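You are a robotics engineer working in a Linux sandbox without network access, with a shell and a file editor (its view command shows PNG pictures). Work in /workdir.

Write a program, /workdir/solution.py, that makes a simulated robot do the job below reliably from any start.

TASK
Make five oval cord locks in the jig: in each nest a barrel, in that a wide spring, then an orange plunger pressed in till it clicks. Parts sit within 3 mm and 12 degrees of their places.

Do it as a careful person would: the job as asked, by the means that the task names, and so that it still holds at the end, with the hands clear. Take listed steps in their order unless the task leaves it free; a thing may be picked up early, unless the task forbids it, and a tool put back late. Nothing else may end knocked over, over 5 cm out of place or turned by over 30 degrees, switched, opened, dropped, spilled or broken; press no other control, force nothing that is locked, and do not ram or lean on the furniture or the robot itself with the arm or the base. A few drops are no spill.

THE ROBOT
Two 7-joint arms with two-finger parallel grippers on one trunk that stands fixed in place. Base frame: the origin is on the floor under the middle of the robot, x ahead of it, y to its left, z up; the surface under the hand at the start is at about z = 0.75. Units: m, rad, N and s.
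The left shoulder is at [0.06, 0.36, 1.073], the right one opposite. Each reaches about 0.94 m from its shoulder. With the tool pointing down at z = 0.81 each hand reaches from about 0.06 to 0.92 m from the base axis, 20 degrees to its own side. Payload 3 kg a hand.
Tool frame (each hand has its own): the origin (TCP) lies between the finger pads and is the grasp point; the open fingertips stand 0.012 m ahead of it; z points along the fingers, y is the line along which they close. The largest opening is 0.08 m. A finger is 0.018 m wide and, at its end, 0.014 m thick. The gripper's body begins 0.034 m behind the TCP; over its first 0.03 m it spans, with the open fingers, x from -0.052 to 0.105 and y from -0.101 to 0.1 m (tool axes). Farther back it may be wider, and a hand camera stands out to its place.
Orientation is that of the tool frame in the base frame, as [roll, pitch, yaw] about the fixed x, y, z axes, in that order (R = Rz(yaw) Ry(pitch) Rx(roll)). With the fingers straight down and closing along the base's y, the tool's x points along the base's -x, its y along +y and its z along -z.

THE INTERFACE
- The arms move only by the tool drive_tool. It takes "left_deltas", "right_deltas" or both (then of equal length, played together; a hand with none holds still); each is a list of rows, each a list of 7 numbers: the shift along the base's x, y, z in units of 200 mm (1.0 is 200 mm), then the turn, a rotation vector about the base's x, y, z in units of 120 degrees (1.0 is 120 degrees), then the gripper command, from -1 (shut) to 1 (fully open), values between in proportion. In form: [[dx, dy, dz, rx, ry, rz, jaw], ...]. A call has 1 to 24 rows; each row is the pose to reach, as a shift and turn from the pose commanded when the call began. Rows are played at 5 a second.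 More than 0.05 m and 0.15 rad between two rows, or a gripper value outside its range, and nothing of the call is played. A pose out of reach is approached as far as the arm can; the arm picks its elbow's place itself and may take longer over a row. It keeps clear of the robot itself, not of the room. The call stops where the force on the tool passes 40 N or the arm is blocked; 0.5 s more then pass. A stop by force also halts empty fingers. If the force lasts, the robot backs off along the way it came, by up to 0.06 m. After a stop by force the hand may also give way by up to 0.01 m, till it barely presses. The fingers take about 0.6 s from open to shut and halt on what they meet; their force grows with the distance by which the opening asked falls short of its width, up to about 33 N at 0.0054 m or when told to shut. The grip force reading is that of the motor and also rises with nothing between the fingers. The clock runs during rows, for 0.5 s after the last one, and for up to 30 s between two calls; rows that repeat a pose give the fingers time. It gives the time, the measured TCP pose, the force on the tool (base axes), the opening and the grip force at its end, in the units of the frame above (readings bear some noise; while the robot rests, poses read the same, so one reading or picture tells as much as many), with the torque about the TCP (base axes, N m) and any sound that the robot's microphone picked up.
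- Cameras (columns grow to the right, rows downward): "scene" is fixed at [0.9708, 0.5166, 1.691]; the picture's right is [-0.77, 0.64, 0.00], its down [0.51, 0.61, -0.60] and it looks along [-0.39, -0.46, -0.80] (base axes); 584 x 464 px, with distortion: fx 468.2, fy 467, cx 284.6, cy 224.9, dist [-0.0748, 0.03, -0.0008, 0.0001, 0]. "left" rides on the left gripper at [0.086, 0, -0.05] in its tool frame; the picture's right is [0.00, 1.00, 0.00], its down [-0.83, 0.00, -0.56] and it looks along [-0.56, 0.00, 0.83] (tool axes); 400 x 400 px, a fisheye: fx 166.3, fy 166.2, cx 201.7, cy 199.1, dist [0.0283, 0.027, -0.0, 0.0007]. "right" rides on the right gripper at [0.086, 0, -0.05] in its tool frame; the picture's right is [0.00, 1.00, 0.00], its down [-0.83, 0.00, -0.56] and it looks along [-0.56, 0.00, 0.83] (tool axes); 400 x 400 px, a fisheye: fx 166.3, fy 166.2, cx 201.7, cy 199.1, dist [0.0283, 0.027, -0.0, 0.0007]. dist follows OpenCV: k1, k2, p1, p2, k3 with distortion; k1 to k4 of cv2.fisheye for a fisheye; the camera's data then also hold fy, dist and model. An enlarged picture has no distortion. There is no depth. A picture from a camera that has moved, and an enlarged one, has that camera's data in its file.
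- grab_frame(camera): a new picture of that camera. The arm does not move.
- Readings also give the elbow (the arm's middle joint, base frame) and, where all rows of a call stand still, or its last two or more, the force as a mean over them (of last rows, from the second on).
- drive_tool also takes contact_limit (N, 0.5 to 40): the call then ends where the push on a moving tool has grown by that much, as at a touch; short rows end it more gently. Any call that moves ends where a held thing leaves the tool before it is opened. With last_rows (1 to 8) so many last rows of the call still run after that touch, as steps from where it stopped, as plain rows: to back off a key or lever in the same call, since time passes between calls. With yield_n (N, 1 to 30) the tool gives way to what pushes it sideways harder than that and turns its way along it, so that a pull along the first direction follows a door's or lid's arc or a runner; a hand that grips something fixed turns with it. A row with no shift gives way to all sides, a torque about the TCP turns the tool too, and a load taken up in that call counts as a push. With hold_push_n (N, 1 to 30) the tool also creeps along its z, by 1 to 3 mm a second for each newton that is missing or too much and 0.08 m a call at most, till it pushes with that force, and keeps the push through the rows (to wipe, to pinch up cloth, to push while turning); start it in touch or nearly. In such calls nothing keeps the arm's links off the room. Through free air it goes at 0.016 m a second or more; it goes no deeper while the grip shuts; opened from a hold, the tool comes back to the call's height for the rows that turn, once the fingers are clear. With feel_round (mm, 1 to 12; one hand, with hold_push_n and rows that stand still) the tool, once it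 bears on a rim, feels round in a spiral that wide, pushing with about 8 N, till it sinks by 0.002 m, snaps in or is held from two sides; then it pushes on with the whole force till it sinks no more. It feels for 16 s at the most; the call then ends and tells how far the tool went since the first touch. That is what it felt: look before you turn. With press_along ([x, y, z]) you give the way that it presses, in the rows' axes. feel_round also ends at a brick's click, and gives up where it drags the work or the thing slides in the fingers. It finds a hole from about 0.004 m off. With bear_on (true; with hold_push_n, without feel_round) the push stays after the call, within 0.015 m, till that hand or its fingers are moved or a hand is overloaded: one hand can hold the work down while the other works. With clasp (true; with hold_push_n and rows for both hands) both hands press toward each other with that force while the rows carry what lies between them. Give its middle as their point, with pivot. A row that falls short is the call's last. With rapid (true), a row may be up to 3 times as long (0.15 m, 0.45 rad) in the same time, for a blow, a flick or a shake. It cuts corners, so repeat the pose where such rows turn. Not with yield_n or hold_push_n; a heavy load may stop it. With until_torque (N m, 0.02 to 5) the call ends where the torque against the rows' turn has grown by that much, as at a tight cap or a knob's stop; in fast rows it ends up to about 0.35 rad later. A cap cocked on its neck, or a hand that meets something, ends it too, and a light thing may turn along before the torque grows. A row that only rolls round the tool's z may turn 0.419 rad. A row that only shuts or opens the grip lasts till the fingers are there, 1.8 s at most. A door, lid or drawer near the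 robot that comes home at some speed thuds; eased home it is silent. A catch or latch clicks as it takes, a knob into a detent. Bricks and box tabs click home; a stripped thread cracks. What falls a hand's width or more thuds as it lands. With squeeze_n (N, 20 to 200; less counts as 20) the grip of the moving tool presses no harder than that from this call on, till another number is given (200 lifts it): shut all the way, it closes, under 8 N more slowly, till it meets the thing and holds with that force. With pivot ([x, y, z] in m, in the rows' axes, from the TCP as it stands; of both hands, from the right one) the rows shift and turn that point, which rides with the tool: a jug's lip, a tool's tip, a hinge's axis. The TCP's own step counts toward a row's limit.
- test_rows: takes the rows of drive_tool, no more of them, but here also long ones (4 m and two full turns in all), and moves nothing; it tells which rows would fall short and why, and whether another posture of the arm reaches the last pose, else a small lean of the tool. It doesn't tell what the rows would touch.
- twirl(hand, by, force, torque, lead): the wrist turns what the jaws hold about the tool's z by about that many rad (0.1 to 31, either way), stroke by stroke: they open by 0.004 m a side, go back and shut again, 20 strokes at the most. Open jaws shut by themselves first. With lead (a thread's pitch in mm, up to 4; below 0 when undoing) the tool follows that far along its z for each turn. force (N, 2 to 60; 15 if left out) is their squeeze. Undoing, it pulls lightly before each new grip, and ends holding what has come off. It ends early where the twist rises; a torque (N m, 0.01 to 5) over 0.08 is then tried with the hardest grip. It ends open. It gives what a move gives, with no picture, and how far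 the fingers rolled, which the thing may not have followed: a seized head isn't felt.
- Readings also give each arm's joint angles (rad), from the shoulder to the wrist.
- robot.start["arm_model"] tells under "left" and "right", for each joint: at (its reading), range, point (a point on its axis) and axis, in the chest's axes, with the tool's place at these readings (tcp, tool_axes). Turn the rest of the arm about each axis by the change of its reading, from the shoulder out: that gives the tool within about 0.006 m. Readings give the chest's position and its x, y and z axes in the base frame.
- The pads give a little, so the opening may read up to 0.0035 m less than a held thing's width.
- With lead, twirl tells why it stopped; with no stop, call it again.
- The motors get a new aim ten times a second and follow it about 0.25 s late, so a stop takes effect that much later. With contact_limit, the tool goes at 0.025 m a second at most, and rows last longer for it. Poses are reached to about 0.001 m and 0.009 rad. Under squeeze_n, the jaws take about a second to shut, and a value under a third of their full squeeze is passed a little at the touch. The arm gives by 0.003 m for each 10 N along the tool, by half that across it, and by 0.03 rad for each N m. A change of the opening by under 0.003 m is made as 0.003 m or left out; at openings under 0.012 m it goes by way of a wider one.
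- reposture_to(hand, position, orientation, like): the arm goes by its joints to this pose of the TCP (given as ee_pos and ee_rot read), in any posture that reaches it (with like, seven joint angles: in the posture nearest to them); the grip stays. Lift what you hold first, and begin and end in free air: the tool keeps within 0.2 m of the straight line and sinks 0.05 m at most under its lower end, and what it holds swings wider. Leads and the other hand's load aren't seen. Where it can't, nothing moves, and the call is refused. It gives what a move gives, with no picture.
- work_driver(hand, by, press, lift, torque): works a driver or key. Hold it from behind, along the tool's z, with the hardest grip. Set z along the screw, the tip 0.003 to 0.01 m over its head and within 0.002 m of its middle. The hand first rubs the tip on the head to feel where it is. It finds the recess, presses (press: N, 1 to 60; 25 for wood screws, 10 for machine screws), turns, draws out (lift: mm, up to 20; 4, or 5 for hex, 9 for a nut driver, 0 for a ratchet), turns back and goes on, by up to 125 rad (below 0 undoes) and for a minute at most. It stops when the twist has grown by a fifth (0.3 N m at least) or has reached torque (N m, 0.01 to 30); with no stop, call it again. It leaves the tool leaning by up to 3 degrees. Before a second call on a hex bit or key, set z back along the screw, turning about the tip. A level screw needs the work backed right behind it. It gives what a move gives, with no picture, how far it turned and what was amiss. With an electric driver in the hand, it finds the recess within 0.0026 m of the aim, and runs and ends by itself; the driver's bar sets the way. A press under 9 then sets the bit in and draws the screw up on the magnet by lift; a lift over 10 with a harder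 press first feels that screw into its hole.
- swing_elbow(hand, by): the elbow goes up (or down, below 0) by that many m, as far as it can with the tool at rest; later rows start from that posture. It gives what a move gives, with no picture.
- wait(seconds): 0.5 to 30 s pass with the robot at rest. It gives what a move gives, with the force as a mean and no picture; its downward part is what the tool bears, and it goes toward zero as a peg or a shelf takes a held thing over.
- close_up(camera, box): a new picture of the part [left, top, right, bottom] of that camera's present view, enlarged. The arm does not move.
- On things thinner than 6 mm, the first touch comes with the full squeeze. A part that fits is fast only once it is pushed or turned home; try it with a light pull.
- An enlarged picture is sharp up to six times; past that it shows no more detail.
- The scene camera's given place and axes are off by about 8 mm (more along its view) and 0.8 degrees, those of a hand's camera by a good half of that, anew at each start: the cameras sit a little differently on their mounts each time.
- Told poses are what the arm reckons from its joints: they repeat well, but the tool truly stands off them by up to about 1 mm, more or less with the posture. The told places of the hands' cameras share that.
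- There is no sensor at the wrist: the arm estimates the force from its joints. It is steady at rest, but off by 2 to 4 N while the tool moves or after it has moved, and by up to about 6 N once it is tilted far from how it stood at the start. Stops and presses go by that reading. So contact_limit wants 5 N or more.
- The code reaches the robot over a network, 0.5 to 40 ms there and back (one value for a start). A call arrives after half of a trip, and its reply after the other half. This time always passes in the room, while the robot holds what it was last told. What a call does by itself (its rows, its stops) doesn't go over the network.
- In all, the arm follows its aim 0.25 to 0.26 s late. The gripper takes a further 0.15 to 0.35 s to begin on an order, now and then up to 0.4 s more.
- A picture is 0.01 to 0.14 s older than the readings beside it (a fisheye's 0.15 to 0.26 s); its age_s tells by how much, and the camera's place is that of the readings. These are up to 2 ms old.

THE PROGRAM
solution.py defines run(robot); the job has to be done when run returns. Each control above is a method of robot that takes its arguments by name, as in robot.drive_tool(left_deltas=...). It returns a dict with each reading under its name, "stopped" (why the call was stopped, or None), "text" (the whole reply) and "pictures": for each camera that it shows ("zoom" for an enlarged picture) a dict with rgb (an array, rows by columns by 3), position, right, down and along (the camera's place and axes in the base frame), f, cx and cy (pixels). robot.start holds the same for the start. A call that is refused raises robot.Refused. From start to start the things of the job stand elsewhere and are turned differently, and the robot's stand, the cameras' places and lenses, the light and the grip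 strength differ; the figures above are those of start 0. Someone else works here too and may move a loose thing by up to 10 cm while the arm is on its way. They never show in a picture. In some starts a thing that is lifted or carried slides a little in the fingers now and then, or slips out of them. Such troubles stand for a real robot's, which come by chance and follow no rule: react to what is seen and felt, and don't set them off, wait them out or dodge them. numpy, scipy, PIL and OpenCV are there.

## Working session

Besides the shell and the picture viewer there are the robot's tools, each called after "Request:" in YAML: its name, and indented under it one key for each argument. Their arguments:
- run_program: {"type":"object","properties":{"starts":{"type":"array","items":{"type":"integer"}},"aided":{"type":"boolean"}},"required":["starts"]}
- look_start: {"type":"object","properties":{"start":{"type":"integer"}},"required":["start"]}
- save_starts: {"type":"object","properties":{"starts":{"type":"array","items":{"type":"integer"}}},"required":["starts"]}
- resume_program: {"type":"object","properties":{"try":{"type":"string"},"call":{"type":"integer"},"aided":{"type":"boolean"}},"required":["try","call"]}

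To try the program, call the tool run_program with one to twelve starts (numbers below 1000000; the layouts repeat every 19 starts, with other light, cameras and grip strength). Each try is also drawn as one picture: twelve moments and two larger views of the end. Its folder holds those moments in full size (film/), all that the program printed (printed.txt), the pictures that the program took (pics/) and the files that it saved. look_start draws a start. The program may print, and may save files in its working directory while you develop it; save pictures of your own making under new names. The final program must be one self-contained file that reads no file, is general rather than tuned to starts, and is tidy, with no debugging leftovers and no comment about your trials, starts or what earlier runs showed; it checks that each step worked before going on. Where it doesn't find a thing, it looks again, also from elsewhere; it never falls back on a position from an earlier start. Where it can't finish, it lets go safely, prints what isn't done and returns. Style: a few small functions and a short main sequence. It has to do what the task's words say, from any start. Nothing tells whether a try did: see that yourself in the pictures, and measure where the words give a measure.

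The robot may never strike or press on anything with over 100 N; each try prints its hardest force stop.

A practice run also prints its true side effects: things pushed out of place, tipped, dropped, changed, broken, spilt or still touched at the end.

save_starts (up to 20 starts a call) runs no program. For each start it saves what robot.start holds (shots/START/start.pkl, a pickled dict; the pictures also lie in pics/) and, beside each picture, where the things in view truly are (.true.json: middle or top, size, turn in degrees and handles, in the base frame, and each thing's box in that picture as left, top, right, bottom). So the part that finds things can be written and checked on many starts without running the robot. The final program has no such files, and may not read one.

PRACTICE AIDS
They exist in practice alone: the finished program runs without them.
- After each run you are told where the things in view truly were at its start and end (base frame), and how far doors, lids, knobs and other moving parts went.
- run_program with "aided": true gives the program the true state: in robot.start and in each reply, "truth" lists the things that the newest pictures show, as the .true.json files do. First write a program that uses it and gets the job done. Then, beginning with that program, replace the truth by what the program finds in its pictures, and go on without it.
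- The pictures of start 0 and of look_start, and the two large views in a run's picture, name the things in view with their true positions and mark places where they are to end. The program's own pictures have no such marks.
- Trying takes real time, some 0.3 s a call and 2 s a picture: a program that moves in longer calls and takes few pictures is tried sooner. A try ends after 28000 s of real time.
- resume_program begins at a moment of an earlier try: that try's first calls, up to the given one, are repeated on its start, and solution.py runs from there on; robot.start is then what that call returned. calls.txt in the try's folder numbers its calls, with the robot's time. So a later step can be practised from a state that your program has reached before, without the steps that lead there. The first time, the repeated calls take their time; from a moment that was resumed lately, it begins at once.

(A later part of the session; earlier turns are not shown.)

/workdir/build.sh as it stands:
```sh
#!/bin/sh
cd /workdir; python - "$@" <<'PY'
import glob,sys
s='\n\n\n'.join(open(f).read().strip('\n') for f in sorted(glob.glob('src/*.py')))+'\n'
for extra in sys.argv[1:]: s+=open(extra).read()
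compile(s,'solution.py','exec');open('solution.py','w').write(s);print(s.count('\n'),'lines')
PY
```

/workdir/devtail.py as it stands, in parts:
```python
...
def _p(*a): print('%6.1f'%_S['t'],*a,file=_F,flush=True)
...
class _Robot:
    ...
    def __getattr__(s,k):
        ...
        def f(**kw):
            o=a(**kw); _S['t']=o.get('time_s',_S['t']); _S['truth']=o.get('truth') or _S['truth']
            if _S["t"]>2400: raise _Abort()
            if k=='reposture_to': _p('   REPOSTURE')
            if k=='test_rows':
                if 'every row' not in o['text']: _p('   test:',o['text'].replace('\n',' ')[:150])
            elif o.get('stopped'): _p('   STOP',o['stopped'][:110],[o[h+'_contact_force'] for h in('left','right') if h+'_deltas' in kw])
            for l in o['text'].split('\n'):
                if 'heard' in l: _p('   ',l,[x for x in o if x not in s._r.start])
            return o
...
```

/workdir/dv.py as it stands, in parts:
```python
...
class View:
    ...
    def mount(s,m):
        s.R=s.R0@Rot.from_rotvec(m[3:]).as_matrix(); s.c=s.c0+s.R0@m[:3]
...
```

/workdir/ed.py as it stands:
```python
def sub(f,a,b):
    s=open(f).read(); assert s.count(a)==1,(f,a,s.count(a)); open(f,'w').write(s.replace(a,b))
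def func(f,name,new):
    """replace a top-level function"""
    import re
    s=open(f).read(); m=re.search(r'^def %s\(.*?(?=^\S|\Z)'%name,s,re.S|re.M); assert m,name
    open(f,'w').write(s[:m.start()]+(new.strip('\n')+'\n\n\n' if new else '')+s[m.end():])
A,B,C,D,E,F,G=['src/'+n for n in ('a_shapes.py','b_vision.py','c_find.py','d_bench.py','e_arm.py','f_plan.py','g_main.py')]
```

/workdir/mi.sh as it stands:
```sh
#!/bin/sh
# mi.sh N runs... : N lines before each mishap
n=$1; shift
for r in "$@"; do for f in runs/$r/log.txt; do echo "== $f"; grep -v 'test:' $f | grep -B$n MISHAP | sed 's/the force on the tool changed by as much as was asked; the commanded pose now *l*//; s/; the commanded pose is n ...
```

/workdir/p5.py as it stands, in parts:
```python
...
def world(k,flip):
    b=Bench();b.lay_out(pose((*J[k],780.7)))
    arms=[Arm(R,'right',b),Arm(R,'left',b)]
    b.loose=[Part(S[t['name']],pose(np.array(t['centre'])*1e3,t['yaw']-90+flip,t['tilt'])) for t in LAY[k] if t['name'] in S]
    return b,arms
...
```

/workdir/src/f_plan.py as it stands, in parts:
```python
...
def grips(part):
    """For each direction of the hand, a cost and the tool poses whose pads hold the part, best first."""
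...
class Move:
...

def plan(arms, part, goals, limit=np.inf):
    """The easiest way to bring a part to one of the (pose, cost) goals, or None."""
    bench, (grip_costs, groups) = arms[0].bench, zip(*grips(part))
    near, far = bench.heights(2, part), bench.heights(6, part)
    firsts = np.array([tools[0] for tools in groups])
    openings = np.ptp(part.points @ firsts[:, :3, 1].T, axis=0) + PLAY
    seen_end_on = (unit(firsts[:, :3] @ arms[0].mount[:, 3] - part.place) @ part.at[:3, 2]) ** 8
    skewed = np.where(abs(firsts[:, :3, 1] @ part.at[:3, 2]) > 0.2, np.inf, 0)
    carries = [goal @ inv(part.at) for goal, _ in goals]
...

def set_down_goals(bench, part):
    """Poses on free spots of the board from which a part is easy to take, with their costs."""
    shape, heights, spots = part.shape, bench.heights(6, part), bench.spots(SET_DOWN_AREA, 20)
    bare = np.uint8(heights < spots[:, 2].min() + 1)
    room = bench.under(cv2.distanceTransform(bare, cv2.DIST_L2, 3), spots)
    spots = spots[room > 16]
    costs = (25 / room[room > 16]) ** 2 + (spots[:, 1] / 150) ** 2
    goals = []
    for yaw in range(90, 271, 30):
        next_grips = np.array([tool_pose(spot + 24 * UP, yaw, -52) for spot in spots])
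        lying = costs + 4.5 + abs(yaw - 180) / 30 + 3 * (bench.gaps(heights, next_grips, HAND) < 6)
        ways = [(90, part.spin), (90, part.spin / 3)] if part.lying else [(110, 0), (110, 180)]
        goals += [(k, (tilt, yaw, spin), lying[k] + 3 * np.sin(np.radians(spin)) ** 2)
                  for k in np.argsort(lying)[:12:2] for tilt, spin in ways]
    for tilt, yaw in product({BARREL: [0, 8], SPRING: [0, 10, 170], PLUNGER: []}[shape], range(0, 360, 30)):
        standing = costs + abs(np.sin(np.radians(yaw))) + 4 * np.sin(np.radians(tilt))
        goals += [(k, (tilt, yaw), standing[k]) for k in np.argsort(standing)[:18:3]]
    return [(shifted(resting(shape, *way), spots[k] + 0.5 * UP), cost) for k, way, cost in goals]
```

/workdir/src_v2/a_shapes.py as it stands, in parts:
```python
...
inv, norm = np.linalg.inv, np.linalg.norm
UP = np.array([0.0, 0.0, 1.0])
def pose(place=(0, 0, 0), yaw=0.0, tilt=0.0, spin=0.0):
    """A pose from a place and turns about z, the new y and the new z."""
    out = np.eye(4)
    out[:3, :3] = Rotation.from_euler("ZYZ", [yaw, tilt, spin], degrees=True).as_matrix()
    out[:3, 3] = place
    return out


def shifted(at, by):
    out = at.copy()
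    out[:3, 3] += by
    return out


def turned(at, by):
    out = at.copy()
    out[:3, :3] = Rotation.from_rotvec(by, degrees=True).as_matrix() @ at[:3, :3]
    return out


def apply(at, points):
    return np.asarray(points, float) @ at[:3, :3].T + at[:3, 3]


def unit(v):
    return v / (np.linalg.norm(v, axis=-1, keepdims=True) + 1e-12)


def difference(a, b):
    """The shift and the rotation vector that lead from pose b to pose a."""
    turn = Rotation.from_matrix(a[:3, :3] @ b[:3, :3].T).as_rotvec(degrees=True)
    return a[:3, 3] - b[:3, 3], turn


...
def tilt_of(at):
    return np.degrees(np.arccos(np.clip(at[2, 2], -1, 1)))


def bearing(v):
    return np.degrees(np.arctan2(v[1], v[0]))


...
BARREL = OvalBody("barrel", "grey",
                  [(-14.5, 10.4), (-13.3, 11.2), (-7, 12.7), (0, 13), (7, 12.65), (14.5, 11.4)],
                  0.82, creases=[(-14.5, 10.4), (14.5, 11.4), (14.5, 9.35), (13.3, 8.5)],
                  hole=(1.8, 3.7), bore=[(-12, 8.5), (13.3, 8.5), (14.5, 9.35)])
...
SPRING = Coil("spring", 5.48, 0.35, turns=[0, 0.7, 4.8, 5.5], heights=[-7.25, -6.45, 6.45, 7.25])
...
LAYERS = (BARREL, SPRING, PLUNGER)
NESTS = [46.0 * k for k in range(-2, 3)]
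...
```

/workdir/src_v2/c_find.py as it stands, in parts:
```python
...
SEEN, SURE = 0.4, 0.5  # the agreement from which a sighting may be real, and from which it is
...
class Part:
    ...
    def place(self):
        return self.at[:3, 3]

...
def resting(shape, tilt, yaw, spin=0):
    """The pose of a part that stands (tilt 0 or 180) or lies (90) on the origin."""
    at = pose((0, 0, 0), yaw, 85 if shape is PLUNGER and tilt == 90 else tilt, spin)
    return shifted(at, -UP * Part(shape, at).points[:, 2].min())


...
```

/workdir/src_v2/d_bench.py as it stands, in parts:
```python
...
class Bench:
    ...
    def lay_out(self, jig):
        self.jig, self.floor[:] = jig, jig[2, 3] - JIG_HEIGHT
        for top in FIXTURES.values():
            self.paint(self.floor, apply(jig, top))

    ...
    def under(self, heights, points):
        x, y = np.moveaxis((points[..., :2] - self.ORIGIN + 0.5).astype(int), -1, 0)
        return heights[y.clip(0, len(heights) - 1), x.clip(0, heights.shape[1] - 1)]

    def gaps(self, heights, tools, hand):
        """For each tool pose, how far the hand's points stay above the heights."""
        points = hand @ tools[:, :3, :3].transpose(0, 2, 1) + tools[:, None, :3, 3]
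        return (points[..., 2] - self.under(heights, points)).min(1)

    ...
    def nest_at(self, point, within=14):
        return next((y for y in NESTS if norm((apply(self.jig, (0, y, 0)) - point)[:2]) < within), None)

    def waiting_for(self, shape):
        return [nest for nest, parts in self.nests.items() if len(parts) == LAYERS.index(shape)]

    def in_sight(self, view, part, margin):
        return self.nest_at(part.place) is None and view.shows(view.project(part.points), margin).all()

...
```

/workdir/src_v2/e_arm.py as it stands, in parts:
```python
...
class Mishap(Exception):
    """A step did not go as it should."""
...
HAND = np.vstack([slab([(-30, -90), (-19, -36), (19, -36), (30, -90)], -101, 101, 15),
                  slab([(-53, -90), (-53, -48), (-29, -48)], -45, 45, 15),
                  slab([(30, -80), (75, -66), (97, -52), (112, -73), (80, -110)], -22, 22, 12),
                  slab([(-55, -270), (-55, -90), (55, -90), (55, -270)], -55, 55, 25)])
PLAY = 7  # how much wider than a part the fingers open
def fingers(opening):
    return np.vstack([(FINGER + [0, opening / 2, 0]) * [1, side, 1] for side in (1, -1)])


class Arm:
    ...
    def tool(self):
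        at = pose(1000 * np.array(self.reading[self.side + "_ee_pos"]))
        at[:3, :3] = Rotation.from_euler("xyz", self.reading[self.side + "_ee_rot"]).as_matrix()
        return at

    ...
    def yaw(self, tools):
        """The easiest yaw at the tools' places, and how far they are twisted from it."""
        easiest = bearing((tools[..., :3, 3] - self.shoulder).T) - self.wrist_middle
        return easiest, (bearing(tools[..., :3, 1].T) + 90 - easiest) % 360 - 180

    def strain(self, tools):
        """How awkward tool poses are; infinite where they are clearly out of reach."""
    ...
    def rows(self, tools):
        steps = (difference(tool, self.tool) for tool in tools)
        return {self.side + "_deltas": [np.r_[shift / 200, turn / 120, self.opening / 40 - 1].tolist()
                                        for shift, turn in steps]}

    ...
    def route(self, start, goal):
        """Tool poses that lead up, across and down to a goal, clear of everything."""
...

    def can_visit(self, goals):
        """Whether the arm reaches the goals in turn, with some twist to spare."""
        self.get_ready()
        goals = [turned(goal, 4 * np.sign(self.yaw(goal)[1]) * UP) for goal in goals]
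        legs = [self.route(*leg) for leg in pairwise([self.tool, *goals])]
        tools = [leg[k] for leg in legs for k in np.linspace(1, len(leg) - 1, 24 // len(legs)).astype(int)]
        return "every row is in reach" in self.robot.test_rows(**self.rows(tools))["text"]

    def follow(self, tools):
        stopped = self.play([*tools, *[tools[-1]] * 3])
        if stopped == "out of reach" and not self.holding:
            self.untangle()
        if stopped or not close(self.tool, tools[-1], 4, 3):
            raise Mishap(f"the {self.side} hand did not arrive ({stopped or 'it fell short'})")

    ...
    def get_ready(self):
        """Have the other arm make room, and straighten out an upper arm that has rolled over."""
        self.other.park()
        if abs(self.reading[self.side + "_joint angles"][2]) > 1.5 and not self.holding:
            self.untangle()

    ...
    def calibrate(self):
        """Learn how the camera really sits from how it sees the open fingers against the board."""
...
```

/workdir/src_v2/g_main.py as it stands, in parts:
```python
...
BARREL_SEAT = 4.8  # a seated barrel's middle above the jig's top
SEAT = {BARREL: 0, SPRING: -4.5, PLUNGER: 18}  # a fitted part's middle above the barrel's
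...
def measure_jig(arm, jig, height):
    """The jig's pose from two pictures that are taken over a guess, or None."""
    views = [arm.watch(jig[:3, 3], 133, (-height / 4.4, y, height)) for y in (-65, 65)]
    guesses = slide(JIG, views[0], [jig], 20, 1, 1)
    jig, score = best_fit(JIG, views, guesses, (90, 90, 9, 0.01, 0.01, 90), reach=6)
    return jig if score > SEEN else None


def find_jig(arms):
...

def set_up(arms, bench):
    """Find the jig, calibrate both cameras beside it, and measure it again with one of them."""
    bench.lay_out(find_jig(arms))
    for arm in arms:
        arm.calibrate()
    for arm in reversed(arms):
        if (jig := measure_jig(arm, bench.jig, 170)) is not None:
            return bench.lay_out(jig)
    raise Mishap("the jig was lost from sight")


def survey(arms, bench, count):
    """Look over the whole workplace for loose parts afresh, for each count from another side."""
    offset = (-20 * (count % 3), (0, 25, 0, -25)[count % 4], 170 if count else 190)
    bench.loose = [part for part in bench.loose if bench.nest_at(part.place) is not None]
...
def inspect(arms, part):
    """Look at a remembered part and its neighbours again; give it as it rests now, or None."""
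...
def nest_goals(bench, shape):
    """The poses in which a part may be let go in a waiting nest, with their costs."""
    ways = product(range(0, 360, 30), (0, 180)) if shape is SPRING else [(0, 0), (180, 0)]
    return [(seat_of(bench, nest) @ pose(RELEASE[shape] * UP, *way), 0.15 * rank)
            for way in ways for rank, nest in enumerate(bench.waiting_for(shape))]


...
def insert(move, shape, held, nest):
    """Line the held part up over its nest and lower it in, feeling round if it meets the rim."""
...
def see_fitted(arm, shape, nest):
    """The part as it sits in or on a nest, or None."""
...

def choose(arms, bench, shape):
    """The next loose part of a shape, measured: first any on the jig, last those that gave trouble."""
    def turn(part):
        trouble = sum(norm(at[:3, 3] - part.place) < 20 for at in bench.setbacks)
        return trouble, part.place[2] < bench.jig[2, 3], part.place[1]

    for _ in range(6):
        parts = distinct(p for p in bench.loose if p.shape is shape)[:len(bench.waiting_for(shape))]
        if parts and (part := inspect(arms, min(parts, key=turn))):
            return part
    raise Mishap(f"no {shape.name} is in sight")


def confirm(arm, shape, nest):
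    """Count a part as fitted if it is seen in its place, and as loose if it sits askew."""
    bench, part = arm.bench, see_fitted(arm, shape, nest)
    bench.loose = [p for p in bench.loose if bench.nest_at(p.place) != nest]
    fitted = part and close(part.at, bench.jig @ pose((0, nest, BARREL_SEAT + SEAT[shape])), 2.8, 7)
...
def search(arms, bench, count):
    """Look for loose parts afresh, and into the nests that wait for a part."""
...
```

```bash
cd /workdir; ./mi.sh 11 014_start5 | cut -c1-165; ./mi.sh 4 014_start11 014_start18 | cut -c1-165; grep SURVEY runs/014_start18/log.txt | cut -c1-170
```

```text
== runs/014_start5/log.txt
 156.0   fit #21 inspect BARREL 0.67 [ 528.3 -194.8  773.6] yaw -147 tilt 0 err [-0.7 -0.8  0.6] yaw 1 tilt 0
 156.0 PLAN barrel (528,-195) tilt 0 cpu 1.0 right yaw 123 lean 5 -> [ 682.6 -163.6  785.8] yaw 90 tilt 0 yaw -0 lean 5 held [2.3 0.  9. ]
 165.2   fit #22 pick/carry BARREL 0.81 [ 528.4 -194.7  773.4] yaw -148 tilt 0 err [-0.6 -0.7  0.4] yaw -0 tilt 0
 168.2   lower left 0.3
 170.2   grip 0.0 -> 24.8 [-0.3  0.5  0.6  2.3 -0.5  0.4 -1.5]
 178.2   fit #23 insert/carry NEST 0.86 [ 684.  -162.8  786.6] yaw 90 tilt 0 
 178.2   fit #24 see_held/insert BARREL 0.76 [ 682.9 -163.9  820.1] yaw 90 tilt 1 err [-0.1 -0.9  0.1] yaw 1 tilt 1
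 180.6   fit #25 see_held/insert BARREL 0.76 [ 683.3 -162.   800.1] yaw 89 tilt 0 err [-0.7  0.   0.1] yaw 0 tilt -1
 186.0   lower left -0.6
 188.0   grip 30.8 -> 30.8 [ 0.2  0.7  0.1  1.9 -0.1  0.5  0.4]
 195.7   fit #27 see_fitted SUNK[BARREL] 0.74 [ 685.5 -162.8  785. ] yaw 90 tilt 0 err [-0.5 -0.8 -0. ] yaw 0 tilt 0
 195.7 MISHAP the barrel does not sit where it was put
--
 455.6   lower left 1.0
 457.5   grip 0.0 -> 23.9 [ 0.5  0.6 -0.1  2.  -0.1  0.3  0.6]
 464.4   fit #67 insert/carry NEST 0.86 [683.2 -70.8 785.9] yaw 90 tilt 0 
 464.4   fit #68 see_held/insert BARREL 0.73 [682.4 -71.3 819.7] yaw -91 tilt 0 err [-1.6 -0.3 -0.3] yaw -1 tilt -1
 466.8   fit #69 see_held/insert BARREL 0.69 [683.4 -70.5 799.7] yaw -91 tilt 0 err [-1.6 -0.5 -0.3] yaw -1 tilt -1
 472.1   lower left 0.2
 474.0   grip 29.9 -> 30.1 [ 0.7  0.9 -0.1  1.4 -0.1  0.7  1. ]
 481.7   fit #71 see_fitted SUNK[BARREL] 0.74 [683.1 -71.3 785.3] yaw 91 tilt 1 err [-1.9 -0.3  0.3] yaw 1 tilt 1
 497.0   fit #73 inspect BARREL 0.61 [773.3 127.9 760.3] yaw -94 tilt 93 err [-0.7 -1.1  0.3] yaw -1 tilt 1
 497.0 PLAN barrel (773,128) tilt 93 cpu 1.1 None
 508.9 PLAN barrel (773,128) tilt 93 cpu 4.8 None
 508.9 MISHAP no grip on the barrel is free
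--
1114.1   lower left 14.4
1115.6   fit #147 see_held/insert PLUNGER 0.78 [683.1 -70.9 818.8] yaw 91 tilt 1 err [ 0.1 -0.9 -0.2] yaw -0 tilt 0
1119.2   lower left 11.4
1120.8   fit #148 see_held/insert PLUNGER 0.78 [683.5 -70.  819.2] yaw 91 tilt 1 err [ 0.5 -1.   0.2] yaw 1 tilt 0
1124.6   lower left 10.8
1126.1   fit #149 see_held/insert PLUNGER 0.79 [683.8 -72.2 817.6] yaw 91 tilt 1 err [ 0.8 -0.2 -0.4] yaw 1 tilt -1
1130.3   lower left 10.1
1131.8   fit #150 see_held/insert PLUNGER 0.79 [685.6 -71.8 817.3] yaw 90 tilt 1 err [ 0.6 -0.8 -0.7] yaw 0 tilt 0
1136.1   lower left 10.2
1137.8   fit #151 see_held/insert PLUNGER 0.79 [681.1 -70.7 819.5] yaw 91 tilt 2 err [ 1.1 -0.7 -0.5] yaw 1 tilt -0
1141.0   lower left 11.7
1141.0 MISHAP the plunger does not go in
== runs/014_start11/log.txt
 619.2   fit #83 see_fitted SPRING 0.41 [ 735.5 -167.6  780.7] yaw 30 tilt 0 err [-0.5 -1.6 -0.3] yaw 0 tilt 0
 633.5   fit #85 inspect SPRING 0.65 [797.7   3.6 756.3] yaw 8 tilt 1 err [ 0.7 -1.4 -0.7] yaw 0 tilt 1
 633.5 PLAN spring (798,4) tilt 1 cpu 0.7 None
 633.5 PLAN spring (798,4) tilt 1 cpu 1.5 None
 633.5 MISHAP no grip on the spring is free
== runs/014_start18/log.txt
 448.4   fit #59 see_held/insert BARREL 0.72 [685.4  71.9 799. ] yaw -89 tilt 1 err [-0.6 -0.1  0. ] yaw -0 tilt -0
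 453.8   lower left -0.6
 455.7   grip 30.1 -> 30.1 [ 0.5  0.8 -0.   1.7 -0.   0.6  0.2]
 463.8   fit #61 see_fitted SUNK[BARREL] 0.77 [686.3  71.7 785.6] yaw 90 tilt 0 err [ 0.3 -0.3  0.6] yaw 0 tilt 0
 463.8 MISHAP no barrel is in sight
--
 984.8   fit #129 inspect PLUNGER 0.79 [ 705.1 -224.   766.8] yaw -74 tilt 86 err [ 0.1 -0.   0.8] yaw 0 tilt 1
 984.8 PLAN plunger (705,-224) tilt 86 cpu 1.1 right yaw -163 lean -45 -> [ 685.1 -111.7  805.5] yaw 90 tilt 0 yaw 9 lean 40 held [ 0.9  0.  13.8]
 996.6   fit #130 pick/carry PLUNGER 0.87 [ 704.8 -224.   766.6] yaw -74 tilt 85 err [-0.2  0.   0.6] yaw 0 tilt -0
 999.0   lower left 12.1
 999.0 MISHAP the fingers met something beside the plunger
 130.9 SURVEY cpu 63 b0.76(634,-179) b0.71(557,-314) b0.69(541,-154) b0.68(468,11) b0.48(776,169) b0.43(676,85) p0.89(706,-223) p0.88(536,-99) p0.85(647,-299) p0.82(545,8
 568.3 SURVEY cpu 70 b0.72(663,-262) b0.42(695,-130) b0.41(829,186) p0.88(536,-100) p0.87(647,-300) p0.80(545,82) p0.79(707,-226) p0.67(517,-205) p0.43(687,-232) s0.70(61
1115.1 SURVEY cpu 62 p0.87(707,-223) p0.86(536,-100) p0.83(545,81) p0.70(517,-204) s0.49(649,-139) s0.43(650,96) s0.41(664,-140)
```

```bash
cd /workdir && S='s/the force on the tool changed by as much as was asked; the commanded pose now *l*//; s/stopped in //'; grep -v test: runs/014_start5/log.txt | awk '($1>1085 && $1<1120) || ($1>1141 && $1<1340 && /PLAN/) || ($1>509 && $1<760 && /PLAN/)' | sed "$S" | cut -c1-150; echo;  grep -v test: runs/014_start18/log.txt | awk '($1>131 && $1<464 && /PLAN|inspect/) || ($1>1116 && $1<1540 && /PLAN/)' | grep -v None | cut -c1-140; grep "PLAN spring (79" runs/014_start11/log.txt | cut -c1-150; for f in runs/01[024]*/log.txt; do echo $f $(grep JIG $f | tail -2 | grep -o 'JIG.*yaw' | tr '\n' ' ') $(grep FINGERS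 $f | awk '{print $6}'); done
```

```text
 635.7 PLAN barrel (773,128) tilt 93 cpu 1.7 None
 635.7 PLAN barrel (773,128) tilt 93 cpu 2.9 left yaw -3 lean 20 -> [533.4   9.1 769.9] yaw -60 tilt 90 yaw -150 lean 23 held [-4.3  0.   9.5]
 678.2 PLAN barrel (531,8) tilt 93 cpu 1.4 None
 686.6 PLAN barrel (531,8) tilt 93 cpu 2.1 right yaw -151 lean -45 -> [533.4   9.1 774.7] yaw 90 tilt 8 yaw -12 lean 40 held [-0.  -0.   7.7]
 738.7 PLAN barrel (531,8) tilt 0 cpu 2.3 right yaw 150 lean 15 -> [ 682.8 -117.6  785.8] yaw -90 tilt 0 yaw -30 lean 15 held [3.  0.  9.9]
1088.3   fit #142 pick/carry PLUNGER 0.85 [ 634.5 -350.   765.8] yaw -116 tilt 85 err [-1.5 -1.  -0.2] yaw 0 tilt -0
1091.4   lower left 0.2
1093.4   grip 0.0 -> 19.1 [ 0.3  0.6 -0.4  2.1 -1.9  0.  -0.8]
1103.5   fit #143 insert/carry SUNK[BARREL] 0.65 [683.2 -71.6 785.4] yaw 91 tilt 1 err [-1.8 -0.6  0.4] yaw 1 tilt 1
1103.5   fit #144 see_held/insert PLUNGER 0.79 [683.3 -71.1 839.1] yaw 91 tilt 1 err [ 0.3 -0.1  0.1] yaw 1 tilt 0
1105.9   fit #145 see_held/insert PLUNGER 0.78 [684.2 -71.6 817.2] yaw 90 tilt 1 err [ 0.2 -0.6  0.2] yaw 0 tilt -0
1109.6   lower left 9.8
1111.2   fit #146 see_held/insert PLUNGER 0.78 [684.1 -71.1 819.8] yaw 91 tilt 1 err [ 1.1 -0.1 -0.2] yaw -0 tilt -0
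1114.1   lower left 14.4
1115.6   fit #147 see_held/insert PLUNGER 0.78 [683.1 -70.9 818.8] yaw 91 tilt 1 err [ 0.1 -0.9 -0.2] yaw -0 tilt 0
1119.2   lower left 11.4
1306.8 PLAN plunger (492,-345) tilt 85 cpu 1.7 None
1306.8 PLAN plunger (492,-345) tilt 85 cpu 2.4 right yaw 8 lean 5 -> [573.2 -31.1 766.8] yaw -90 tilt 85 yaw -91 lean -1 held [-0.9  0.1  8.8]

 146.6   fit #20 inspect BARREL 0.72 [ 556.7 -313.8  774.5] yaw 139 tilt 1 err [-0.3  0.2  1.5] yaw 3 tilt 1
 146.6 PLAN barrel (557,-314) tilt 1 cpu 1.3 right yaw 49 lean 5 -> [ 684.4 -112.5  786.5] yaw 90 tilt 0 yaw -0 lean 4 held [0.3 0.  9. ]
 195.1   fit #28 inspect BARREL 0.18 [ 646.9 -181.3  743.5] yaw -11 tilt 95 err [-15.1  80.7 -29.5] yaw -31 tilt 95
 227.7   fit #31 inspect BARREL 0.74 [ 541.6 -154.2  773.9] yaw -141 tilt 0 err [-0.4 -0.2  0.9] yaw 1 tilt 0
 227.7 PLAN barrel (542,-154) tilt 0 cpu 1.3 right yaw 129 lean 5 -> [684.6 -20.5 786.5] yaw 90 tilt 0 yaw -0 lean 5 held [1.3 0.  9. ]
 277.0   fit #39 inspect BARREL 0.77 [468.   11.1 760.7] yaw -94 tilt 92 err [-0.   0.1  0.7] yaw -1 tilt -0
 277.0 PLAN barrel (468,11) tilt 92 cpu 1.1 right yaw 176 lean -50 -> [684.7  25.5 786.5] yaw 90 tilt 0 yaw 12 lean 42 held [ 2.7  0.  14. ]
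 346.8   fit #48 inspect BARREL 0.73 [775.3 168.1 761.1] yaw 75 tilt 92 err [-0.7  0.1  1.1] yaw 0 tilt 0
 346.8 PLAN barrel (775,168) tilt 92 cpu 2.5 left yaw -15 lean 25 -> [554.7  19.8 770.7] yaw -30 tilt 90 yaw -120 lean 27 held [-7.4  0.  13
 387.7   fit #51 inspect BARREL 0.77 [554.   19.4 769.3] yaw -30 tilt 93 err [0.  0.4 0.3] yaw 1 tilt 1
 387.7 PLAN barrel (554,19) tilt 93 cpu 1.3 left yaw -121 lean -50 -> [574.7  -0.2 774.4] yaw 90 tilt 0 yaw 13 lean 43 held [ 0.7  0.  12.9]
 429.8   fit #55 inspect BARREL 0.73 [575.6  -0.3 773.1] yaw -89 tilt 0 err [ 0.6 -0.3  0.1] yaw -0 tilt 0
 429.8 PLAN barrel (576,-0) tilt 0 cpu 1.2 left yaw -14 lean 5 -> [684.8  71.5 786.5] yaw -90 tilt 0 yaw -15 lean 5 held [-2.6  0.  10. ]
1164.8 PLAN plunger (516,-203) tilt 83 cpu 1.4 right yaw 33 lean -30 -> [685.4 -21.2 805.3] yaw 91 tilt 0 yaw -3 lean 53 held [ 4.2  0.  13.
1230.1 PLAN plunger (535,-100) tilt 85 cpu 1.6 left yaw -143 lean -30 -> [ 685.1 -111.7  805.5] yaw 90 tilt 0 yaw -9 lean 55 held [ 4.4  0. 
1332.6 PLAN plunger (544,81) tilt 85 cpu 1.3 right yaw 23 lean 0 -> [534.7  -0.1 767.6] yaw -90 tilt 85 yaw -1 lean -0 held [-9.   0.   8.8]
1363.4 PLAN plunger (535,1) tilt 85 cpu 1.2 right yaw 178 lean -40 -> [685.6  26.5 805.4] yaw 89 tilt 0 yaw -9 lean 45 held [ 1.4  0.  14.4]
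1429.3 PLAN plunger (706,-224) tilt 85 cpu 1.3 right yaw 17 lean 30 -> [534.7  -0.1 767.6] yaw -90 tilt 85 yaw 1 lean 30 held [-2.4  0.  14.
1465.0 PLAN plunger (537,0) tilt 85 cpu 1.6 right yaw 179 lean -40 -> [686.3  71.6 805.6] yaw 90 tilt 0 yaw 9 lean 45 held [ 2.3 -0.  14.4]
 633.5 PLAN spring (798,4) tilt 1 cpu 0.7 None
 633.5 PLAN spring (798,4) tilt 1 cpu 1.5 None
 884.8 PLAN spring (798,4) tilt 1 cpu 1.4 None
 884.8 PLAN spring (798,4) tilt 1 cpu 2.0 left yaw -46 lean 15 -> [585.  -21.1 767.7] yaw -90 tilt 0 yaw -30 lean 14 held [ 6.   0.  15.9]
runs/010_start1/log.txt JIG 0.80 [675.6 -21.1 783. ] yaw JIG 0.92 [684.6 -19.8 781.7] yaw 0.87 0.85
runs/010_start2/log.txt JIG 0.85 [780.2 -69.3 781.1] yaw JIG 0.89 [784.5 -69.3 780.5] yaw 0.83 0.87
runs/010_start3/log.txt JIG 0.70 [734.3 -74.4 775.7] yaw JIG 0.90 [735.1 -70.4 782.4] yaw 0.86 0.86
runs/010_start4/log.txt JIG 0.87 [685.5 -21.4 780.6] yaw JIG 0.90 [684.8 -19.5 781.3] yaw 0.87 0.85
runs/012_start0/log.txt JIG 0.80 [686.9 25.3 783.8] yaw JIG 0.91 [684.5 29.5 781.4] yaw 0.84 0.87
runs/012_start13/log.txt JIG 0.68 [776. -13.2 784.3] yaw JIG 0.88 [784.4 -20.3 781.4] yaw 0.87 0.86
runs/012_start15/log.txt JIG 0.81 [782. -66.4 781.8] yaw JIG 0.88 [784.4 -70.9 781.7] yaw 0.84 0.83
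runs/012_start5/log.txt JIG 0.65 [680.8 -63.2 774. ] yaw JIG 0.83 [683. -71.4 780.8] yaw 0.86 0.87
runs/012_start7/log.txt JIG 0.89 [675.6 -15.8 790. ] yaw JIG 0.85 [685.2 -20. 782.5] yaw 0.87 0.87
runs/012_start8/log.txt JIG 0.88 [ 636.1 -121.6 778.4] yaw JIG 0.88 [ 634.8 -120.4 781.3] yaw 0.84 0.85
runs/014_start10/log.txt JIG 0.63 [687.6 -69.5 781.9] yaw JIG 0.83 [683.8 -69.1 780.6] yaw 0.86 0.86
runs/014_start11/log.txt JIG 0.66 [ 736.3 -119.7 780.5] yaw JIG 0.90 [ 735.2 -120.8 781.6] yaw 0.87 0.86
runs/014_start13/log.txt JIG 0.76 [776.3 -13.2 784.2] yaw JIG 0.85 [784.4 -20.3 781.5] yaw 0.87 0.86
runs/014_start18/log.txt JIG 0.89 [686.4 -15.8 778.1] yaw JIG 0.80 [684.6 -20.5 781.4] yaw 0.87 0.84
runs/014_start5/log.txt JIG 0.67 [680.8 -63.3 774.5] yaw JIG 0.81 [683.1 -71.6 780.7] yaw 0.87 0.86
runs/014_start9/log.txt JIG 0.67 [685.9 -21.5 781.5] yaw JIG 0.86 [684.4 -20.2 781. ] yaw 0.82 0.87
```

```bash
cd /workdir && awk '($1>=497 && $1<510) || ($1>=678 && $1<687)' runs/014_start5/log.txt | grep test: | sed 's/short: row[^(]*//' | cut -c1-110 | awk '{print $1,$3,$7,$8,$9,$10,$11,$12,$13}' | sort | uniq -c | sort -rn | head; awk '$1>=633 && $1<634' runs/014_start11/log.txt | grep -c test:; grep -n " 99[0-9]\.[0-9] s" runs/014_start18/calls.txt; cat > solution.py <<'E'
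import numpy as np
def show(r): print([l for l in r['text'].split('\n') if 'right' in l and any(k in l for k in ('ee_pos','joint a','reach','stop','short'))])
def run(robot):
    show(robot.start)
    down=[[0,0,-k*3/200,0,0,0,-.3] for k in range(11)]
    print(robot.test_rows(right_deltas=down)['text'])
    z0=robot.start['right_ee_pos'][2]
    r=robot.drive_tool(right_deltas=down,contact_limit=6);show(r)
    left=30-(z0-r['right_ee_pos'][2])*1e3
    down=[[0,0,-k*left/6/200,0,0,0,-.3] for k in range(7)]
    print(robot.test_rows(right_deltas=down)['text'])
    r=robot.drive_tool(right_deltas=down);show(r)
E
```

```text
     13 497.0 left (row 9: joint 7 at its end
      7 497.0 left (row 21: joint 2, 7 at its
      3 497.0 left (row 21: joint 7 at its end
      2 508.9 right (row 11: the arm is stretched; short
      2 508.9 left (row 10: joint 7 at its end
      1 508.9 left (row 22: joint 2, 7 at its
      1 508.9 left (row 21: joint 2, 7 at its
      1 497.0 left (row 22: joint 7 at its end
0
403:403 992.3 s drive_tool
404:404 996.6 s drive_tool
405:405 996.6 s close_up
406:406 999.0 s drive_tool
```

Request:
resume_program:
  try: "014_start18"
  call: 405
  aided: false

```text
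start 18: the program ran to its end; ended at 1001 s after 4 calls; force stops 0; side effects: none; picture: runs/015_start18/film.png
truly, at the start (base frame, m): oval barrel middle [0.634, -0.179, 0.773], turned 155.0 degrees; wide spring middle [0.618, 0.09, 0.766], turned -177.0 degrees; oval barrel middle [0.542, -0.154, 0.773], turned -142.0 degrees; wide spring middle [0.734, 0.225, 0.766], turned -46.0 degrees; oval barrel middle [0.776, 0.168, 0.76], turned 75.0 degrees; wide spring middle [0.523, 0.264, 0.766], turned -101.0 degrees; oval barrel middle [0.468, 0.011, 0.76], turned -93.0 degrees; wide spring middle [0.523, 0.128, 0.766], turned -72.0 degrees; oval barrel middle [0.557, -0.314, 0.773], turned 136.0 degrees; wide spring middle [0.551, 0.128, 0.766], turned 116.0 degrees; oval plunger middle [0.544, 0.081, 0.766], turned -66.0 degrees; oval plunger middle [0.647, -0.3, 0.766], turned -58.0 degrees; oval plunger middle [0.534, -0.1, 0.766], turned -53.0 degrees; oval plunger middle [0.516, -0.203, 0.766], turned 124.0 degrees; oval plunger middle [0.705, -0.224, 0.766], turned -74.0 degrees; cord lock barrel middle [0.736, 0.352, 0.758], turned -149.0 degrees
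truly, at the end (base frame, m): oval barrel middle [0.686, -0.066, 0.785], turned -90.0 degrees; wide spring middle [0.685, -0.111, 0.781], turned 63.0 degrees; oval barrel middle [0.685, -0.021, 0.785], turned 91.0 degrees; oval barrel middle [0.686, 0.072, 0.785], turned 90.0 degrees; oval barrel middle [0.685, 0.027, 0.785], turned 90.0 degrees; wide spring middle [0.685, -0.022, 0.781], turned -141.0 degrees; oval barrel middle [0.685, -0.112, 0.785], turned 90.0 degrees; wide spring middle [0.685, -0.066, 0.781], turned 48.0 degrees; oval plunger middle [0.544, 0.081, 0.766], turned -66.0 degrees; oval plunger middle [0.686, -0.066, 0.803], turned 89.0 degrees; oval plunger middle [0.535, -0.1, 0.766], turned -53.0 degrees; oval plunger middle [0.516, -0.203, 0.766], turned 124.0 degrees; oval plunger middle [0.705, -0.224, 0.766], turned -74.0 degrees; nest jig middle [0.685, -0.02, 0.77], turned -90.0 degrees; cord lock board middle [0.625, -0.02, 0.759], turned -90.0 degrees; frosted stock box middle [0.916, -0.128, 0.82], turned -93.0 degrees
truly, parts that move: tall cupboard left door turns from 0 (shut) to 100 (open) degrees: 0 at the start, 0 to 0 on the way, 0 at the end
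[]
right hand would fall short: row 10, 11 (row 10: joint 6 at its end (1 is at the shoulder); short by 0.004 m and 0.0 rad; another posture of the arm reaches the last pose)
['right_ee_pos: [0.6954, -0.2269, 0.7846]', 'right_joint angles: [0.009, 0.822, 0.185, 2.136, -0.038, -0.576, -3.325]', 'right hand out of reach, approached as far as the arm can: row 10 (row 10: joint 6 at its end (1 is at the shoulder); short by 0.004 m and 0.0 rad)']
every row is in reach
['right_ee_pos: [0.6963, -0.2271, 0.7795]', 'right_joint angles: [0.009, 0.834, 0.182, 2.124, -0.049, -0.571, -3.314]']
```

```bash
cd /workdir && python - <<'E'
from ed import *
s=open(E).read(); i=s.index('    def can_visit'); j=s.index('    def follow')
open(E,'w').write(s[:i]+'''    def can_visit(self, goals):
        """Whether the arm reaches the goals in turn, with some twist and bend of the wrist to spare."""
        self.get_ready()
        tools = []
        for start, goal in pairwise([self.tool, *goals]):
            way = self.route(start, goal)
            spare = 3 * np.sign(self.yaw(goal)[1]) * UP + 5 * unit(np.cross(goal[:3, 3] - self.shoulder, UP))
            tools += [way[int(k)] for k in np.linspace(1, len(way) - 1, 24 // len(goals) - 1)]
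            tools.append(turned(goal, spare))
        return "every row is in reach" in self.robot.test_rows(**self.rows(tools))["text"]

'''+s[j:])
s=open(F).read(); i=s.index('def plan('); j=s.index('def set_down_goals')
open(F,'w').write(s[:i]+'''def likeness(these, those):
    """For each pair of poses, 1 if they are turned alike, falling to 0 at about 30 degrees."""
    return (np.einsum("aij,bij->ab", these[:, :3, :3], those[:, :3, :3]) / 0.3 - 9).clip(0)


def move_costs(arm, part, tools, goals):
    """How awkward it is for an arm to bring the part to each goal with each of the tool poses."""
    end_on = (unit(tools[:, :3] @ arm.mount[:, 3] - part.place) @ part.at[:3, 2]) ** 8
    unsure = np.where(abs(tools[:, :3, 1] @ part.at[:3, 2]) > 0.2, np.inf, 4 * end_on)
    taking = arm.strain(tools) + 0.2 * arm.parked + 2 * likeness(arm.bench.setbacks_at(part), tools).sum(0)
    return [taking + arm.strain(goal @ inv(part.at) @ tools) + cost + (unsure if abs(goal[2, 2]) > 0.9 else 0)
            for goal, cost in goals]


def plan(arms, part, goals, limit=np.inf):
    """The easiest way to bring a part to one of the (pose, cost) goals, or None."""
    bench, (grip_costs, groups) = arms[0].bench, zip(*grips(part))
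    near, far = bench.heights(2, part), bench.heights(6, part)
    firsts = np.array([tools[0] for tools in groups])
    openings = np.ptp(part.points @ firsts[:, :3, 1].T, axis=0) + PLAY
    carries = np.array([goal @ inv(part.at) for goal, _ in goals])
    costs = np.array([move_costs(arm, part, firsts, goals) for arm in arms]) + grip_costs

    def clear(tools, carry, group):
        tips = fingers(openings[group])
        for heights, points, least in ((near, tips[::13], 1.3), (far, HAND[::29], 4),  # a quick sift first
                                       (near, tips, 1.3), (far, HAND, 4)):
            if len(tools):
                tools = tools[bench.gaps(heights, carry @ tools, points) > least]
        return tools

    at_part = cache(lambda group: clear(groups[group], np.eye(4), group))
    at_both = cache(lambda carry, group: clear(at_part(group), carries[carry], group)[:1].copy())
    for _ in range(60):
        order = zip(*np.unravel_index(np.argsort(costs, axis=None)[:(costs < limit).sum()], costs.shape))
        choice = next((c for c in order if len(at_part(c[2])) and len(at_both(*c[1:]))), None)
        if choice is None:
            break
        arm, carry, group = choice
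        tool, costs[choice] = at_both(carry, group)[0], np.inf
        if not arms[arm].can_visit([tool]):
            costs[arm] += likeness(tool[None], firsts)
        elif not arms[arm].can_visit([tool, carries[carry] @ tool]):
            costs[arm] += 0.6 * likeness(inv(carries) @ carries[carry] @ tool, firsts)
        else:
            return Move(arms[arm], tool, openings[group], goals[carry][0])
    return None


'''+s[j:])
sub(D,'''    def in_sight(''','''    def setbacks_at(self, part):
        """The poses at which an attempt near a part has failed."""
        return np.reshape([at for at in self.setbacks if norm(at[:3, 3] - part.place) < 20], (-1, 4, 4))

    def in_sight(''')
func(G,'choose','''
def choose(arms, bench, shape):
    """The next loose part of a shape, measured: first any on the jig, last those that gave trouble."""
    for _ in range(6):
        parts = sorted((p for p in bench.loose if p.shape is shape),
                       key=lambda p: 0.05 * len(bench.setbacks_at(p)) - p.score)
        if not parts:
            break
        part = min(parts[:len(bench.waiting_for(shape))],
                   key=lambda p: (len(bench.setbacks_at(p)), p.place[2] < bench.jig[2, 3], p.place[1]))
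        if measured := inspect(arms, part):
            return measured
        if part.score > SURE:
            bench.setbacks.append(part.at)
            raise Mishap(f"the {shape.name} is not where it was seen")
    raise Mishap(f"no {shape.name} is in sight")
''')
func(G,'set_up','''
def set_up(arms, bench):
    """Find the jig, calibrate each camera beside it, and measure it again with them."""
    bench.lay_out(find_jig(arms))
    seen = []
    for arm in arms:
        arm.calibrate()
        if (jig := measure_jig(arm, bench.jig, 170)) is not None:
            seen.append(difference(jig, bench.jig))
    if not seen:
        raise Mishap("the jig was lost from sight")
    shift, turn = np.mean(seen, 0)
    bench.lay_out(turned(shifted(bench.jig, shift), turn))
''')
E
sed -n '/^def see_fitted/,/^def press/p;/^def confirm/,/^def search/p' src/g_main.py | head -5 >/dev/null
python - <<'E'
import sys; sys.path.insert(0,'/workdir')
from ed import *
func(G,'confirm','''
def confirm(arm, shape, nest):
    """Count a part as fitted if it is seen in its place, and as loose if it sits askew."""
    bench, part = arm.bench, see_fitted(arm, shape, nest)
    bench.loose = [p for p in bench.loose if bench.nest_at(p.place) != nest]
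    if part is None:
        return False
    shift, turn = difference(part.at, bench.jig @ pose((0, nest, BARREL_SEAT + SEAT[shape])))
    fitted = norm(shift[:2]) < 4 and abs(shift[2]) < 2.5 and norm(turn[:2]) < 7 and abs(turn[2]) < 9
    (bench.nests[nest] if fitted else bench.loose).append(part)
    return fitted
''')
E
grep -h "see_fitted SUNK" runs/01[024]*/log.txt | awk '$6>0.4' | python -c "
import sys,re,numpy as np
for n in ('BARREL','PLUNGER'):
    L=globals().setdefault('A',sys.stdin.readlines())
    R=np.array([[*map(float,re.search(r'\] \S+ \[(.*?)\] yaw (\S+) tilt (\S+)',l).group(1).split()[2:]),*map(float,re.search(r'yaw (\S+) tilt (\S+) err.*yaw (\S+)',l).groups())] for l in L if n in l]);R[:,1]-=90
    print(n,len(R),R.min(0),R.max(0),np.sort(abs(R[:,1]))[-6:],np.sort(R[:,0])[-6:])
"
```

```text
BARREL 161 [783.8  -2.    0.   -1. ] [787.   6.   1.   1.] [2. 2. 2. 2. 6. 6.] [786.8 787.  787.  787.  787.  787. ]
PLUNGER 71 [803.5  -4.    1.   -3. ] [805.4   4.    5.    1. ] [3. 3. 4. 4. 4. 4.] [805.  805.1 805.1 805.1 805.2 805.4]
```

```bash
cd /workdir && python - <<'E'
from ed import *
sub(G,'''    fitted = norm(shift[:2]) < 4 and abs(shift[2]) < 2.5 and norm(turn[:2]) < 7 and abs(turn[2]) < 9
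''','''    fitted = norm(shift[:2]) < 4 and abs(shift[2]) < 3 and norm(turn) < (6 if shape is BARREL else 10)
''')
sub('devtail.py','''                if 'heard' in l: _p('   ',l,[x for x in o if x not in s._r.start])''','''                if 'heard' in l or k!='test_rows' and 'out of reach' in l: _p('   ',l[:170])''')
E
cat > p16.py <<'E'
from p5 import *
rng=np.random.default_rng(int(sys.argv[1]));n=0
while n<int(sys.argv[2]):
    k=rng.choice([8,16,5,0,13,2,6]);b,arms=world(k,0);li=rng.integers(3);sh=LAYERS[li];done=rng.integers(5)
    for i,y in enumerate(NESTS): b.nests[y]=[Part(s,b.jig@pose((0,y,4.8+SEAT[s]))) for s in LAYERS[:li+(i<done)]]
    P=apply(b.jig,(rng.uniform(-215,75),rng.uniform(-350,350),0)) if n%2 else apply(b.jig,(rng.uniform(-60,65),rng.uniform(-150,150),0));P[2]=b.under(b.floor,P)
    p=Part(sh,shifted(resting(sh,int(rng.choice([90,90,90,90,0,180])),int(rng.integers(360))),P));b.loose=[]
    H=b.heights(0)
    if (p.points[:,2]-b.under(H,p.points)).min()<-.1: continue
    if sh is SPRING and tilt_of(p.at)>170: continue
    n+=1;b.loose=[p];t=time.time()
    s='%d done %d %s (%.0f,%.0f,%.0f) tilt %.0f dir %.0f:'%(k,done,sh.name,*(p.place-b.jig[:3,3]),tilt_of(p.at),bearing(p.at[:3,2] if p.lying else p.at[:3,0]))
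    m=plan(arms,p,nest_goals(b,sh),5.5) or plan(arms,p,set_down_goals(b,p))
    print(s,'NONE' if m is None else 'ok','%.0fs'%(time.time()-t),flush=True)
E
./build.sh devtail.py; export OMP_NUM_THREADS=1 OPENBLAS_NUM_THREADS=1; timeout 60 python p16.py 0 4; (nohup python p16.py 1 150 > /tmp/mc1.txt 2>&1 &); (nohup python p16.py 2 150 > /tmp/mc2.txt 2>&1 &)
```

```text
1262 lines
2 done 2 spring (-55,-145,-16) tilt 90 dir 63: ok 3s
2 done 4 spring (-39,161,-14) tilt 90 dir -165: ok 3s
0 done 1 plunger (-60,107,-8) tilt 0 dir -161: ok 1s
8 done 3 plunger (-164,254,-14) tilt 85 dir -166: ok 1s
```

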